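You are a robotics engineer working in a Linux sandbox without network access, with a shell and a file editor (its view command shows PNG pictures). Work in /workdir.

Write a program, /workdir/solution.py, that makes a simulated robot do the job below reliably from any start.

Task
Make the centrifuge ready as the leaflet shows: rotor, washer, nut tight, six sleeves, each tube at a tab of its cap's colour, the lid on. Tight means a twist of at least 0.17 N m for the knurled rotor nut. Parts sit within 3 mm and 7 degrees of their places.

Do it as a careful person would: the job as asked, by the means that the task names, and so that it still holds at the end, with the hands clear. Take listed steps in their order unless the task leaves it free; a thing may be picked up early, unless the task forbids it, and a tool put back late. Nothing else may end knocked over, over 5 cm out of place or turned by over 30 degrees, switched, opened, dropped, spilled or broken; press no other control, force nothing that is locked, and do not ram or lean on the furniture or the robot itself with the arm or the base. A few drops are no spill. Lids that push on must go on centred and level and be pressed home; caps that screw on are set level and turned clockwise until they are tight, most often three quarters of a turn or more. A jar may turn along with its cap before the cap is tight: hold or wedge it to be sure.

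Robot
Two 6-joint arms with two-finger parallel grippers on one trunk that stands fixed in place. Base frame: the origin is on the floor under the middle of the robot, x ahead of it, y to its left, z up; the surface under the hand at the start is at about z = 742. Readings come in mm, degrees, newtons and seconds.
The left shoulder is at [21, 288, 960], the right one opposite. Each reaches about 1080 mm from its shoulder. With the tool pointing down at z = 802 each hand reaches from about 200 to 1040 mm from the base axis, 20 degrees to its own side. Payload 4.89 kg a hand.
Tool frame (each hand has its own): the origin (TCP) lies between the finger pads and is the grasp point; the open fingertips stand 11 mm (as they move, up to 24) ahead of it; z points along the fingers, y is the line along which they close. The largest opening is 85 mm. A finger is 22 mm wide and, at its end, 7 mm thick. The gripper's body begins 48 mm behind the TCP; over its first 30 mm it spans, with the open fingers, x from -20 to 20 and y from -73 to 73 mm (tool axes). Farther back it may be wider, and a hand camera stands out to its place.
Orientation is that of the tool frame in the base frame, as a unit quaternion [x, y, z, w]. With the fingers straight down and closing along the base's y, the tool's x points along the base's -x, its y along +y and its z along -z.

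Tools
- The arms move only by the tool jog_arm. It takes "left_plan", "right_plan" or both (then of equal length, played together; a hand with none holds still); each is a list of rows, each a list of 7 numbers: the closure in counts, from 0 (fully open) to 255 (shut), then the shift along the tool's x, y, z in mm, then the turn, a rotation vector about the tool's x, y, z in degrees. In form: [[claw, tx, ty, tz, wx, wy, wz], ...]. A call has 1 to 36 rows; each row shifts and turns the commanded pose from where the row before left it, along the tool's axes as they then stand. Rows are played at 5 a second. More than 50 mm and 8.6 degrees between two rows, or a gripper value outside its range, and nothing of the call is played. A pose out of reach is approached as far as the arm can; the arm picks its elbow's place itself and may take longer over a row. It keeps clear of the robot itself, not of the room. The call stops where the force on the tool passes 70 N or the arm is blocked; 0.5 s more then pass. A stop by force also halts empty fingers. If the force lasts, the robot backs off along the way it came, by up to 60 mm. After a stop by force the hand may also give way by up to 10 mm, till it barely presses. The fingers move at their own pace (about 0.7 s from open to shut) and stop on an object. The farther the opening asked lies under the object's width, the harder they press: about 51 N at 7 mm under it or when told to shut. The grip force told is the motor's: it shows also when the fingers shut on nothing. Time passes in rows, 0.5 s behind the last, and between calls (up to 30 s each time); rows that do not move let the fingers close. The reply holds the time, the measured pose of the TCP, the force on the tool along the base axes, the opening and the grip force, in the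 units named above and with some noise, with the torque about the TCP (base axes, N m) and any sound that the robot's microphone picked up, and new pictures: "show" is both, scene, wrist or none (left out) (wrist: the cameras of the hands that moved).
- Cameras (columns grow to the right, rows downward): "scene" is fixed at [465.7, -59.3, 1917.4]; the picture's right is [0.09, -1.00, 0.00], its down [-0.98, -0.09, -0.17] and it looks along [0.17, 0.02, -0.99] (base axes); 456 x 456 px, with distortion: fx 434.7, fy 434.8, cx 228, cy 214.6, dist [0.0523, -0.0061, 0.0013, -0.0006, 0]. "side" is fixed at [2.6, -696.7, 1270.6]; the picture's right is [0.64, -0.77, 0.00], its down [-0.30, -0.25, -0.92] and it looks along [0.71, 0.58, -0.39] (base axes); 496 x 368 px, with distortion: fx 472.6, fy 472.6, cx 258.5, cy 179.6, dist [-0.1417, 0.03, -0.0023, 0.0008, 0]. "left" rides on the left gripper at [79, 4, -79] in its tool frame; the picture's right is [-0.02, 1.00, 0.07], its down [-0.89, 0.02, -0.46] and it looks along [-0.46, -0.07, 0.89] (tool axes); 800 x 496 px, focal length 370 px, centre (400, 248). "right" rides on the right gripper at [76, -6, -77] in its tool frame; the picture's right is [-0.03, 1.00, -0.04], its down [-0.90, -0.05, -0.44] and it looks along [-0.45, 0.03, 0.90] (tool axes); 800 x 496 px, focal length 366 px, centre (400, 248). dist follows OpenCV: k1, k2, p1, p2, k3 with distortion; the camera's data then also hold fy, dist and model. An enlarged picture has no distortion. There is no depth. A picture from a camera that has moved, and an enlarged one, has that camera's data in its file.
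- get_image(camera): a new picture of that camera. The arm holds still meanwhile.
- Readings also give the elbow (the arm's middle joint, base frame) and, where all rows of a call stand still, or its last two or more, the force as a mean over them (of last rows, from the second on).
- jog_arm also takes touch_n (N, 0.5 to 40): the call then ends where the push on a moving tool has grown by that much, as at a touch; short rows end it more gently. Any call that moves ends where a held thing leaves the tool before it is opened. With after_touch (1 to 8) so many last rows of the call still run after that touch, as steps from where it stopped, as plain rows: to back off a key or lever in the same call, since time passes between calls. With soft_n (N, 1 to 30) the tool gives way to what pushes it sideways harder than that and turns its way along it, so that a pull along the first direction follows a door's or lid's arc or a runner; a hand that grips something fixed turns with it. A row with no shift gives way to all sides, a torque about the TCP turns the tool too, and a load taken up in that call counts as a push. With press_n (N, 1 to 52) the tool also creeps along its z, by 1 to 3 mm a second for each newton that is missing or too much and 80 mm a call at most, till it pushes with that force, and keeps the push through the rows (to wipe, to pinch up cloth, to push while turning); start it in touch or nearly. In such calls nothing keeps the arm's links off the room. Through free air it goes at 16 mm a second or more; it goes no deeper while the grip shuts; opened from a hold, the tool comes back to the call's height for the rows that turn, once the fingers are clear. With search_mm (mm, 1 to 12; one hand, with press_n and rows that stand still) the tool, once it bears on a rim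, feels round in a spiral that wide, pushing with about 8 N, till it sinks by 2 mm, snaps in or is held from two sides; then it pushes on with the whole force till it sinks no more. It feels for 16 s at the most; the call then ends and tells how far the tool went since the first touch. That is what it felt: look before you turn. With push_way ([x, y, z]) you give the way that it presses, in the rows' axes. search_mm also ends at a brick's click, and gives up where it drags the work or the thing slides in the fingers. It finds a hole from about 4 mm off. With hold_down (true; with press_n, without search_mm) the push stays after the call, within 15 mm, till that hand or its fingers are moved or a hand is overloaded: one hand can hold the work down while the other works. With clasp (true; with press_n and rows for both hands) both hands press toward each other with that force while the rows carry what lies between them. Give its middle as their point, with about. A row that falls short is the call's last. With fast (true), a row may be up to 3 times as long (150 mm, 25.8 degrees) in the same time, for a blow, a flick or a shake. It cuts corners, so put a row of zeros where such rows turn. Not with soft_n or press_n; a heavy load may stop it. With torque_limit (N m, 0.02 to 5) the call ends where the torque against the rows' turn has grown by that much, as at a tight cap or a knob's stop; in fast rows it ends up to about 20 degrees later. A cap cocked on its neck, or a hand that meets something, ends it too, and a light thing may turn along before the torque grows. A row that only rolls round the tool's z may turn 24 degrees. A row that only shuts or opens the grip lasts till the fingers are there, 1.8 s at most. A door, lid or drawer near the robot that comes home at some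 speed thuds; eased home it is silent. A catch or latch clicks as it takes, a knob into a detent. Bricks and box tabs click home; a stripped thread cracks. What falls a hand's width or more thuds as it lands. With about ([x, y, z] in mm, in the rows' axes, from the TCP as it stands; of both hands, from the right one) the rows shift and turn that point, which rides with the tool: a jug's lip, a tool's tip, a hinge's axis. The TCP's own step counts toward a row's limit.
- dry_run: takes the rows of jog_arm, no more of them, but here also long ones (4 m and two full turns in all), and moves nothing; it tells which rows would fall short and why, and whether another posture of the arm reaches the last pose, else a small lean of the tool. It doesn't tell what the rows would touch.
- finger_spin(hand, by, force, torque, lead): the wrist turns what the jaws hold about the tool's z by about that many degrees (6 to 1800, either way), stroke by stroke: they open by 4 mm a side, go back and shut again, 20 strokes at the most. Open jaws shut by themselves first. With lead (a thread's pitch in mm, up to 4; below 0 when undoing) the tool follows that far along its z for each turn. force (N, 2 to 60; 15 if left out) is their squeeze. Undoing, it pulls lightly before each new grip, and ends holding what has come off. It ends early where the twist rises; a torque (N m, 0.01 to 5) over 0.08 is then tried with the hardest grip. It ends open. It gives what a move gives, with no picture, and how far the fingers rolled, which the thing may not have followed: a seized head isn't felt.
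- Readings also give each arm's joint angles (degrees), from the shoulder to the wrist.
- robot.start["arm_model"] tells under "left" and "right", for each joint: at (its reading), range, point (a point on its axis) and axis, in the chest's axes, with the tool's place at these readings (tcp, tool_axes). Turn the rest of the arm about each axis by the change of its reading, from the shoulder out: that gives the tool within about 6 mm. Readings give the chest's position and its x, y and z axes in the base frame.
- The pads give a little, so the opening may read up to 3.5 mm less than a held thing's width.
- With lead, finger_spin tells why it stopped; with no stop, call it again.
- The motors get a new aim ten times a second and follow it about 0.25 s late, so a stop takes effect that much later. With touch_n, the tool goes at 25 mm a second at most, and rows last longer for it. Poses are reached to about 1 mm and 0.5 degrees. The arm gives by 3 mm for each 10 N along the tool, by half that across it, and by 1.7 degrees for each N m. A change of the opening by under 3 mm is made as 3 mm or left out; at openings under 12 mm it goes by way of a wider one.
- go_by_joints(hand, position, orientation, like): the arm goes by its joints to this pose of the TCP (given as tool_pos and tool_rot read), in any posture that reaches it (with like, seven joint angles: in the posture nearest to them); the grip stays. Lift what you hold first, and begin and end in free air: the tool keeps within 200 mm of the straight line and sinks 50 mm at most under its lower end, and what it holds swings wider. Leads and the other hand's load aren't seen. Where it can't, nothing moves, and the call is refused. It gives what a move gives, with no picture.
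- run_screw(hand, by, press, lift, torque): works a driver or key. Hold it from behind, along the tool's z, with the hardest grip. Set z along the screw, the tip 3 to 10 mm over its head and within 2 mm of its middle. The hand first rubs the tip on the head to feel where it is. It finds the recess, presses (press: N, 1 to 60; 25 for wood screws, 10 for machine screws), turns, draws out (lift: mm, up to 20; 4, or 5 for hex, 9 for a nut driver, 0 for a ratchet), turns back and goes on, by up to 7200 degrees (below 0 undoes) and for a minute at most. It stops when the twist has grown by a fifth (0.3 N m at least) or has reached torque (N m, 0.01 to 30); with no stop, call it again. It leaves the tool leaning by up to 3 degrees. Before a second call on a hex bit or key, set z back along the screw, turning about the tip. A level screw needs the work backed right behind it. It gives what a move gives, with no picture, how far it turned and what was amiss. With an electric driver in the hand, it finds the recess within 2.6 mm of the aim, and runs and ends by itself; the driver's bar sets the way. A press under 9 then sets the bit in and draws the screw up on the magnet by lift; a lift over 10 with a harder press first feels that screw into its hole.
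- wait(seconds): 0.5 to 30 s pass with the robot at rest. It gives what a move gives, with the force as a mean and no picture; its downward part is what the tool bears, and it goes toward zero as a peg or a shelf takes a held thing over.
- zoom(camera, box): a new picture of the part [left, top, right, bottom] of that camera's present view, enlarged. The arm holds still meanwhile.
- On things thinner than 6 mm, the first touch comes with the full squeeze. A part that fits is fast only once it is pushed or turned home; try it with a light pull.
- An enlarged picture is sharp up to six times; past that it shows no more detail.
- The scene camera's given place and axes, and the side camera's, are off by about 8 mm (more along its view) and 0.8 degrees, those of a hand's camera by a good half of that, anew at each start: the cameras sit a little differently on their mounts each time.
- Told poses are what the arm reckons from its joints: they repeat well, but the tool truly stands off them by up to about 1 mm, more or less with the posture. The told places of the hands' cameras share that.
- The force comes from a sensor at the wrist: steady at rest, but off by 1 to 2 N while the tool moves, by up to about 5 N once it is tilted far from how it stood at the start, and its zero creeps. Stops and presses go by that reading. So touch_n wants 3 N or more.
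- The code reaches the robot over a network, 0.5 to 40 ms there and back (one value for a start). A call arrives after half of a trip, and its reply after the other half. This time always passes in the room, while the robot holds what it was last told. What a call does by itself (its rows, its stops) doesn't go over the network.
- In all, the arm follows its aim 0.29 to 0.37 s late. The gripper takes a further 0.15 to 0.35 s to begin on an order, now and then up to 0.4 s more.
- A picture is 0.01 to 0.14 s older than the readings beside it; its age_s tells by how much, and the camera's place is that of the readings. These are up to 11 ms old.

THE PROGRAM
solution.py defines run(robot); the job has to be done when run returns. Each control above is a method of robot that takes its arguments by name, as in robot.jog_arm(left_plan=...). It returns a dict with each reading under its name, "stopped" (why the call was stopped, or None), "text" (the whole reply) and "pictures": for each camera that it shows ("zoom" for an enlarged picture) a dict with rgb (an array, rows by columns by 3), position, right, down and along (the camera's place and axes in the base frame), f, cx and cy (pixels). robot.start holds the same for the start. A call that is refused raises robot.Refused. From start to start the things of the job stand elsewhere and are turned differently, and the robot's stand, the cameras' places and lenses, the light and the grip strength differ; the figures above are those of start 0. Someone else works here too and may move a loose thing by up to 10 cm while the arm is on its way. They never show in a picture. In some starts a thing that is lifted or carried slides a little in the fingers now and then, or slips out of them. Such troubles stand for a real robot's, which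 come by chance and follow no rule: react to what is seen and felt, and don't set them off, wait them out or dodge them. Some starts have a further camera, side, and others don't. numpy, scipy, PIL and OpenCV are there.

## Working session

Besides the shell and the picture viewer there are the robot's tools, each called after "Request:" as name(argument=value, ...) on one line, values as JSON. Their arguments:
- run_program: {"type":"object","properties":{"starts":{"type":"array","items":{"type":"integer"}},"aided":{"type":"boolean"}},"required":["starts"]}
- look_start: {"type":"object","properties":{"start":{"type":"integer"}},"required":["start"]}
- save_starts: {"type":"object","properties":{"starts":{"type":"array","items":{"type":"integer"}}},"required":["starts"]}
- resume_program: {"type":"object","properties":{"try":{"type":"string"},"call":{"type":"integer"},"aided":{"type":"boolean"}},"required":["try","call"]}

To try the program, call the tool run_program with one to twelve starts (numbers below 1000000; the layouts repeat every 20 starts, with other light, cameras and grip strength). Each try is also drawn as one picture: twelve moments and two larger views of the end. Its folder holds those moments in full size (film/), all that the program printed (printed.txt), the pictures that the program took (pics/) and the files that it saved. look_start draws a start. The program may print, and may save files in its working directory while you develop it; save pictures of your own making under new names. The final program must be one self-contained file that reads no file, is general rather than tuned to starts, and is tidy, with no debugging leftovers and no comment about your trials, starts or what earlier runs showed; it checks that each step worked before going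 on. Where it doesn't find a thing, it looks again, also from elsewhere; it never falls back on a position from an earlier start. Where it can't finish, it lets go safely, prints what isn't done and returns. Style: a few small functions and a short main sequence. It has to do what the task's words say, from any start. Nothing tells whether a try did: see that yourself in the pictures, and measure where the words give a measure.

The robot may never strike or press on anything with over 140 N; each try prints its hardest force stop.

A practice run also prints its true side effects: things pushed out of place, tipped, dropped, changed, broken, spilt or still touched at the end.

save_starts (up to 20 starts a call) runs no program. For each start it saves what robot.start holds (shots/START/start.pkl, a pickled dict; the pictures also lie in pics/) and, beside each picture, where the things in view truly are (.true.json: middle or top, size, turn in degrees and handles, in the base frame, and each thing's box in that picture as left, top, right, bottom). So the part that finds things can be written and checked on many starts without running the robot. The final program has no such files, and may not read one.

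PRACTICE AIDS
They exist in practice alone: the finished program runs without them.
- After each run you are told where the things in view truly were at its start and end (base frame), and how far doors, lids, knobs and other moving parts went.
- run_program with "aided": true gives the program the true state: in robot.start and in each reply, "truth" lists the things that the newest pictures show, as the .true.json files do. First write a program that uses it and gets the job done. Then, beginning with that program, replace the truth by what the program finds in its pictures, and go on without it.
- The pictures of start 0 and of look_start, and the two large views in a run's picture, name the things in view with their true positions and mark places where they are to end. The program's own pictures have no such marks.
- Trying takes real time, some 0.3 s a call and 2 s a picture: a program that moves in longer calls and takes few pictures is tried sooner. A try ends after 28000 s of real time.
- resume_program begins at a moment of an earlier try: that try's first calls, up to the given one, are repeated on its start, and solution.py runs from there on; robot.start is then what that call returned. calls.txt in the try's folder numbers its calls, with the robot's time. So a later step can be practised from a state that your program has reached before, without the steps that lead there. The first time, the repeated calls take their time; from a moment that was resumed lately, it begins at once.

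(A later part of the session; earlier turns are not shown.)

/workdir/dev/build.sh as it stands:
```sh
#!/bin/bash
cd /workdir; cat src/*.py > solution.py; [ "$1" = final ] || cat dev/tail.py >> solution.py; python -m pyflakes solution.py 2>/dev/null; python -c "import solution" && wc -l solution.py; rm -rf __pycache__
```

```bash
cd /workdir && cat src/7_job.py; cat dev/tail.py
```

```text
# ----------------------------------------------------------------- the job

NUT_LOOSE, NUT_TIGHT, PITCH = 14.5, 7.1, 1.25        # the nut's top over the spindle's tip
TIGHT_TWIST = .4                                     # N m, well over what is asked
QUICK_STROKE = np.cumsum([3, 8, 14] + [20] * 12 + [14, 8, 3])
SLOW_STROKE = np.arange(3, 217, 3)
ATTEMPTS = 8


def persist(bench, step, *arguments):
    """Does a step; after trouble, makes sure of the centrifuge's place and tries again."""
    for attempt in range(1, ATTEMPTS + 1):
        try:
            if attempt > 1 and bench.machine is not None:
                bench.find_machine_again()
            return step(bench, *arguments)
        except Trouble:
            if attempt == ATTEMPTS:
                raise


def take_over(bench, hand):
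    """Lets this hand go on, with the centrifuge's place as that hand sees it."""
    if hand is not bench.hand or not hand.calibrated:
        bench.work_with(hand)
        if not hand.calibrated:
            bench.calibrate(bench.machine @ ROTOR_SEAT)
        bench.find_machine_again()


def choose_hand(bench, spot, tilt):
    """The right hand works at a spot of the rotor if it gets there with no more than this tilt."""
    point = apply(bench.machine, (*spot, 130))
    too_far = bench.right.overreach(pointing(point, bench.right.bearing(point), tilt))
    take_over(bench, bench.left if too_far else bench.right)


def get_bearings(bench):
    bench.work_with(bench.right)
    rotor = bench.calibrate(bench.search(ROTOR))
    bench.height = rotor[2, 3] - ROTOR.stands
    bench.last_find = pose((-60, 280, 0)) @ rotor
    bench.locate_machine()
    for shift in -170, 0:
        bench.overview(rotor[:2, 3] + (shift, -50))


def stroke(hand, start, angles):
    """Turns the nut clockwise and lets go; tells whether it has come tight."""
    hand.grip(0)
    if not hand.holds(NUT):
        hand.grip(NUT.width + 11)
        raise Trouble('the nut is not on the spindle')
    twist = 0
    if hand.play([start @ pose((0, 0, PITCH * a / 360), (0, 0, a)) for a in angles],
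                 torque_limit=.12) or hand.torque[2] > .12:
        snug = hand.aim
        for angle in np.arange(min(40, 170 - hand.posture(snug)[1])):
            hand.play([snug @ spin(angle)])
            twist = hand.torque[2]
            if twist > TIGHT_TWIST or (angle > 3 and twist < .07):
                break
    hand.grip(NUT.width + 11)
    return twist > TIGHT_TWIST


def tighten(bench):
    """Runs the nut down the thread, stroke by stroke, till the wrist feels it tight."""
    def grip_of(top):
        point = apply(bench.machine, (0, 0, top + FINGERTIP - 14))
        return pointing(point, hand.bearing(point)) @ spin(-150)

    take_over(bench, bench.left)         # its camera is calibrated while the rotor is bare
    choose_hand(bench, (0, 0), tilt=0)
    hand, top = bench.hand, NUT_LOOSE
    hand.set_opening(NUT.width + 11)
    bench.travel(grip_of(top + 20), 20)
    hand.descend(grip_of(top), 8)
    for _ in range(25):
        start = grip_of(top)
        if stroke(hand, start, QUICK_STROKE if top - NUT_TIGHT > 1.2 else SLOW_STROKE):
            break
        turned = hand.posture(hand.aim)[1] - hand.posture(start)[1]
        top = max(NUT_TIGHT, top - PITCH * turned / 360)
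        back = np.linspace(turned, 0, int(abs(turned) / 22) + 2)
        hand.play([grip_of(top) @ spin(angle) for angle in back])
    else:
        raise Trouble('the nut does not come tight')
    let_go(bench, NUT)
    bench.fitted[-1] = NUT, pose((0, 0, NUT_TIGHT))
    check_seated(bench, *bench.fitted[-1])


def put_in_sleeve(bench, arm):
    choose_hand(bench, RINGS[arm], tilt=28)
    put_in(bench, SLEEVE, pose((*RINGS[arm], -22)))


def tab_colour(bench, arm):
    """The colour of the tab on that arm of the rotor."""
    tab = apply(bench.machine @ ROTOR_SEAT, (*polar(69.7, 60 * arm), ROTOR.mark_z))
    for roll in None, 0, 90, -90:
        view = bench.hand.look() if roll is None else bench.look_from(tab, 240, roll)
        for colour in TUBES:
            if view.shows(tab) and sample(view.likeness(colour), view.project([[tab]])) > .5:
                return colour
    raise Trouble("a tab's colour cannot be made out")


def put_in_tube(bench, arm):
    choose_hand(bench, RINGS[arm], tilt=28)
    put_in(bench, TUBES[tab_colour(bench, arm)], pose((*RINGS[arm], 8)))


def put_on_lid(bench):
    take_over(bench, bench.left)
    bench.last_find = pose((-60, 330, 0)) @ bench.machine
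    put_in(bench, LID, pose((0, 0, 59)))


def run(robot):
    bench = Bench(robot)
    steps = [('finding the things', get_bearings),
             ('rotor', put_in, ROTOR, ROTOR_SEAT),
             ('washer', put_in, WASHER, pose((0, 0, -13))),
             ('nut', put_in, NUT, pose((0, 0, NUT_LOOSE))),
             ('tightening the nut', tighten),
             *[(f'sleeve {arm + 1}', put_in_sleeve, arm) for arm in range(6)],
             *[(f'tube {arm + 1}', put_in_tube, arm) for arm in range(6)],
             ('lid', put_on_lid)]
    for done, (_, *step) in enumerate(steps):
        try:
            persist(bench, *step)
        except Trouble as reason:
            print(f'Stopped: {reason}. Not done:', ', '.join(name for name, *_ in steps[done:]))
            break
    bench.park(bench.hand)


# ===== development logging =====
import pickle as _pk, time as _tm, traceback as _tb
np.set_printoptions(precision=2, suppress=True, linewidth=200)
_S = {'n': 0, 't': 0, 'views': []}
def _sh(T):
    if T is None: return 'None'
    return '%s l%s y%.1f' % (T[:3, 3].round(1), np.degrees(T[:2, 2]).round(1), heading(T[:, 0]))
def _fmt(a):
    if isinstance(a, np.ndarray) and a.shape == (4, 4): return _sh(a)
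    if isinstance(a, Shape): return a.name
    if isinstance(a, View): return 'v%d' % a.n
    if isinstance(a, (Bench, Hand)): return ''
    if isinstance(a, (list, tuple)): return '(' + ', '.join(_fmt(x) for x in a[:7]) + ')'
    if isinstance(a, float): return '%.2f' % a
    return str(a)
class _R:
    def __init__(s, r): s.r = r; s.start = r.start; s.Refused = r.Refused
    def __getattr__(s, name):
        def call(**kw):
            rep = getattr(s.r, name)(**kw); _S['n'] += 1; _S['t'] = rep.get('time_s', _S['t'])
            h = kw.get('hand') or ('left' if 'left_plan' in kw else 'right' if 'right_plan' in kw else None)
            if h:
                T = pose(rep[h + '_tool_pos'], Rotation.from_quat(rep[h + '_tool_rot']).as_rotvec(degrees=True)) @ pose(rotation=(0, 180, 0))
                extra = [l for l in rep['text'].split('\n') if l and not l.startswith(('left_', 'right_', 'chest', 'time', 'truth')) and 'joints allow' not in l]
                print('    #%d %.0fs %s %d %s %s F%s T%s gap %s j7 %s %s' % (_S['n'], _S['t'], h[0], len(kw.get(h + '_plan', [])), {k: v for k, v in kw.items() if 'plan' not in k} or '', _sh(T), rep[h + '_wrist_force'], rep[h + '_wrist_torque'], rep[h + '_finger_gap'], rep[h + '_joint angles'][-1], extra or ''))
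                _S['tool'] = T @ pose(rotation=(0, 180, 0))
            _truth(rep)
            return rep
        return call
def _truth(rep, quiet=False):
    known = _S.setdefault('known', [])
    if rep.get('truth'): _S.setdefault('truths', {})[_S['n']] = rep['truth']
    for t in rep.get('truth') or []:
        c = np.array(t['centre'])
        if not any(n == t['name'] and norm(c - k) < 1.8 for n, k in known):
            known.append((t['name'], c))
            if not quiet:
                local = apply(inv(_S['tool']), c) if 'tool' in _S else c
                print('      TRUTH #%d %s %s tilt %s yaw %s%s' % (_S['n'], t['name'], c, t.get('tilt'), t.get('yaw'), ' inhand %s' % local if norm(local) < 62 else ''))
_vi = View.__init__
def _vinit(s, picture, hand):
    _vi(s, picture, hand); s.n = _S['n']
    _S['views'].append(dict(n=s.n, side=hand.side, tool=s.tool, gap=s.gap, mount=hand.mount, pic={k: v for k, v in picture.items() if k != 'rgb'}))
View.__init__ = _vinit
def _log(owner, name, args=(0, 9), before=False, indent='  '):
    f = getattr(owner, name) if owner else globals()[name]
    def g(*a, **k):
        head = '%s%s(%s)' % (indent, name, ', '.join(x for x in map(_fmt, [a[i] for i in args if i < len(a)]) if x))
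        if before: print('%s ... #%d %.0fs' % (head, _S['n'], _S['t']))
        r = f(*a, **k)
        if not before and not (name == 'sightings' and not r and a[3] > 200) and not (name == 'best_fit' and _tb.extract_stack()[-2].name == 'sightings'): print(head, '->', _fmt(a[0].hand.held if name in ('pick', 'line_up') else r))
        if name == 'correct_mount': print('  mount', a[0].mount[:3, 3], change(np.eye(4), a[0].mount)[3:])
        return r
    setattr(owner, name, g) if owner else globals().__setitem__(name, g)
for _n, _a in [('best_fit', (0, 2)), ('correct_mount', (1,)), ('choose_grip', (1, 2)), ('pick', (1,)), ('approach', (1,)), ('tab_colour', (1,)), ('line_up', (1,)), ('lower', (1,)), ('check_seated', (1,)), ('washer_pose', (1,)), ('sightings', (0, 1))]: _log(None, _n, _a)
for _n in 'put_in', 'tighten', 'take_over': _log(None, _n, (1, 2), True, '')
def _tinit(s, *a): Exception.__init__(s, *a); print('TROUBLE', *a)
Trouble.__init__ = _tinit
_run = run
def run(robot):
    t0, c0 = _tm.time(), _tm.process_time()
    _truth(robot.start, True)
    try: _run(_R(robot))
    except Exception: print(_tb.format_exc())
    _pk.dump(_S['views'], open('views.pkl', 'wb'))
    _pk.dump(_S.get('truths'), open('truths.pkl', 'wb'))
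    print('.' * 2500)
    print('END calls %d sim %.0f real %.0f cpu %.0f' % (_S['n'], _S['t'], _tm.time() - t0, _tm.process_time() - c0))
```

```bash
cd /workdir && ls runs | tail -15; for s in 64 65; do d=$(ls -d runs/022*start$s); echo == $d; grep -n -B8 -A12 "lower(.*-> False" $d/printed.txt | cut -c1-230; done
```

```text
020_start52
021_start30
021_start43
022_start61
022_start62
022_start63
022_start64
022_start65
022_start66
022_start67
022_start68
022_start69
022_start70
022_start77
022_start78
== runs/022_start64
100-  pick(nut) -> [ 0.2 -0.3 15.7] l[ 0.1 -0.2] y165.1
101-    #68 100s r 14  [775.  -58.  956.2] l[0.  0.5] y18.5 F[-0.1, -0.1, -0.4] T[0.01, -0.05, 0.02] gap 31.9 j7 -1.2 
102-  best_fit(centrifuge, (v69)) -> ([774.4 -59.1 899. ] l[0. 0.] y93.9, 0.77)
103-  best_fit(nut, (v69, v70)) -> ([774.8 -58.2 940.3] l[0.  0.3] y33.5, 0.66)
104-  best_fit(nut, (v70)) -> ([774.9 -58.2 940.2] l[-0.2  0.5] y26.5, 0.77)
105-  line_up(nut) -> [ 0.2 -0.  15.9] l[ 0.1 -0.1] y165.1
106-    #71 102s r 4  [775.1 -58.9 939. ] l[-0. -0.] y19.0 F[-0.4, 0.3, -0.1] T[-0.04, -0.05, 0.0] gap 31.9 j7 -1.8 
107-    #72 104s r 4 {'touch_n': 5} [774.7 -58.8 932.2] l[-0.   0.1] y19.0 F[-0.7, 0.1, 0.1] T[-0.01, -0.11, 0.01] gap 31.9 j7 -1.8 ["stopped in row 4 (right hand): the force on the tool changed by as much as was asked; the comman
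108:  lower(nut) -> False
109-    #73 105s r 3  [775.  -58.8 957.5] l[-0.   0.1] y19.0 F[-0.6, 0.2, -0.5] T[-0.04, -0.07, 0.0] gap 31.2 j7 -1.8 
110-  best_fit(centrifuge, (v74)) -> ([774.1 -59.2 898.8] l[0. 0.] y93.9, 0.77)
111-  best_fit(nut, (v74, v75)) -> ([774.5 -58.8 941.1] l[ 0.1 -0.1] y33.9, 0.57)
112-  best_fit(nut, (v75)) -> ([774.8 -58.7 940.8] l[ 0.2 -0. ] y27.4, 0.76)
113-  best_fit(nut, (v74, v75)) -> ([774.7 -58.7 940.9] l[ 0.2 -0.1] y27.4, 0.70)
114-  line_up(nut) -> [ 0.3  0.2 16.6] l[-0.1 -0.3] y171.6
115-    #76 107s r 4  [775.  -58.9 940.3] l[-0.1  0.1] y25.4 F[-0.4, 0.1, 0.4] T[-0.02, -0.04, 0.02] gap 31.2 j7 -8.2 
116-    #77 108s r 4 {'touch_n': 5} [774.2 -58.8 929.6] l[-0.   0.1] y25.4 F[-0.6, 0.1, 1.0] T[-0.03, -0.02, 0.03] gap 31.2 j7 -8.2 ["stopped in row 4 (right hand): the force on the tool changed by as much as was asked; the comman
117-  lower(nut) -> True
118-    #78 110s r 1  [774.2 -58.8 929.6] l[-0.   0.1] y25.4 F[-0.2, 0.1, 0.3] T[-0.02, -0.01, 0.01] gap 42.0 j7 -8.2 
119-    #79 111s r 2  [774.  -59.1 956.6] l[-0.   0.1] y25.4 F[-0.4, 0.2, -0.5] T[-0.03, -0.05, -0.01] gap 42.0 j7 -8.2 
120-  best_fit(nut, (v80)) -> ([774.  -58.9 913.4] l[0.2 0.4] y93.9, 0.70)
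== runs/022_start65
73-  pick(washer) -> [-0.  -0.4 15.7] l[ 0.  -0.2] y179.9
74-    #52 83s r 15  [663.6  -1.  936.4] l[0.1 0.1] y27.1 F[0.4, 0.1, 0.0] T[-0.03, 0.06, 0.01] gap 27.9 j7 -2.9 
75-  best_fit(centrifuge, (v53)) -> ([662.8  -1.5 894.2] l[0. 0.] y72.2, 0.76)
76-  best_fit(washer, (v53, v54)) -> ([663.4  -0.3 920.2] l[-0.1 -0.4] y27.2, 0.82)
77-  best_fit(washer, (v54)) -> ([663.8  -0.1 919.7] l[-0.7 -0.7] y15.4, 0.84)
78-  line_up(washer) -> [-0.2  0.7 16.2] l[ 0.4 -0.4] y179.9
79-    #55 85s r 4  [663.8  -1.9 919.3] l[0.1 0.7] y27.1 F[0.2, 0.1, 0.5] T[-0.03, 0.03, 0.03] gap 27.9 j7 -2.7 
80-    #56 86s r 7 {'touch_n': 5} [663.8  -1.4 914.4] l[0.1 0.7] y27.1 F[0.2, 0.7, 0.1] T[-0.12, 0.04, 0.01] gap 27.9 j7 -2.7 ["stopped in row 4 (right hand): the force on the tool changed by as much as was asked; the commanded po
81:  lower(washer) -> False
82-    #57 88s r 3  [663.7  -2.3 936.4] l[0.1 0.7] y27.1 F[0.3, 0.2, -0.4] T[-0.05, 0.07, 0.01] gap 27.9 j7 -2.8 
83-  best_fit(centrifuge, (v58)) -> ([662.5  -1.4 894.4] l[0. 0.] y72.2, 0.75)
84-  best_fit(washer, (v58, v59)) -> ([663.7  -1.9 920.2] l[0.  0.1] y27.2, 0.80)
85-  best_fit(washer, (v59)) -> ([663.5  -2.  920.5] l[0.3 0.4] y22.3, 0.82)
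86-  line_up(washer) -> [-0.3  0.5 16.2] l[ 0.3 -0.5] y179.9
87-    #60 90s r 4  [663.2  -1.6 920. ] l[0.1 0.7] y27.1 F[0.0, 0.7, 0.5] T[-0.11, 0.02, 0.03] gap 27.9 j7 -2.7 
88-    #61 92s r 8 {'touch_n': 5} [663.4  -1.3 899.6] l[0.1 0.6] y27.1 F[0.1, 0.4, 0.6] T[-0.06, 0.04, 0.02] gap 27.9 j7 -2.7 ["stopped in row 8 (right hand): the force on the tool changed by as much as was asked; the commanded po
89-  lower(washer) -> True
90-    #62 94s r 1  [663.4  -1.3 899.6] l[0.1 0.7] y27.1 F[0.1, 0.4, 0.3] T[-0.08, 0.02, 0.02] gap 36.7 j7 -2.7 
91-    #63 95s r 3  [664.3  -1.2 951.9] l[0.1 0.6] y27.1 F[-0.1, 0.4, -0.4] T[-0.07, 0.0, 0.0] gap 36.7 j7 -2.7 
92-  best_fit(washer, (v64)) -> ([662.4  -0.8 882. ] l[-0.2 -0. ] y72.2, 0.74)
93-  check_seated(washer) -> None
```

```bash
cd /workdir && dev/build.sh final && python -m pyflakes solution.py; awk 'length>100' solution.py | wc -l; grep -n -i -E "print\(|open\(|pickle|truth|debug|todo|trial|start [0-9]|run [0-9]" solution.py; grep -n "#" solution.py | grep -v -e "-----" | cut -c1-120; cp solution.py keep/final_021.py; md5sum solution.py
```

```text
1102 solution.py
0
1100:            print(f'Stopped: {reason}. Not done:', ', '.join(name for name, *_ in steps[done:]))
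82:    circles: tuple = ()      # sharp round edges: (x, y, radius, z)
83:    drums: tuple = ()        # solid cylinders: (x, y, radius, top, bottom)
84:    lines: tuple = ()        # straight edges: (start, end, outward normals)
85:    marks: tuple = ()        # to find it by: (x, y, a radius or a colour) ...
86:    mark_z: float = 0        # ... all at this height
87:    pixel: float = 1         # the resolution that suits the marks
88:    yaws: tuple = (0,)       # the turns in which it looks different
138:    width: float = 0         # between the fingers
140:    bite: float = 0          # how far the fingers reach below its top
141:    stands: float = 0        # its top's height over the bench while it waits
142:    enters: float = 0        # how far it sinks from first touch to its seat
143:    slack: float = 2         # how far short of its seat it may be let go
144:    play: float = 2.6        # how far beside its seat it may be seen to sit
145:    turns: tuple = tuple(range(0, 360, 15))     # the turns in which it fits
165:# The centrifuge's frame has its origin at the spindle's tip and x along the key.
166:KEY = (5.85, 3.88, -19.8, -48)           # half length, half width, top, bottom
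206:STANDING = np.array([2, 2, 2, .5, .5, 3])        # how far a part may be off its sighting
471:FINGERTIP = 23.5             # how far the nearly shut fingers stand ahead of the TCP
485:        self.aim = self.pose             # the commanded pose
486:        self.held = None                 # the pose of the part last taken, in the tool frame
624:BENCH_HEIGHT = 742           # roughly; the cameras tell it exactly
634:        self.hand = None                 # the hand at work
636:        self.machine = None              # the centrifuge's pose
637:        self.fitted = []                 # (part, seat) of what has been put in
638:        self.loose = []                  # (part, pose) of what was seen waiting
968:NUT_LOOSE, NUT_TIGHT, PITCH = 14.5, 7.1, 1.25        # the nut's top over the spindle's tip
969:TIGHT_TWIST = .4                                     # N m, well over what is asked
1038:    take_over(bench, bench.left)         # its camera is calibrated while the rotor is bare
89640148ff7378773ea4e63c627ae2bc  solution.py
python3.13: No module named pyflakes
```

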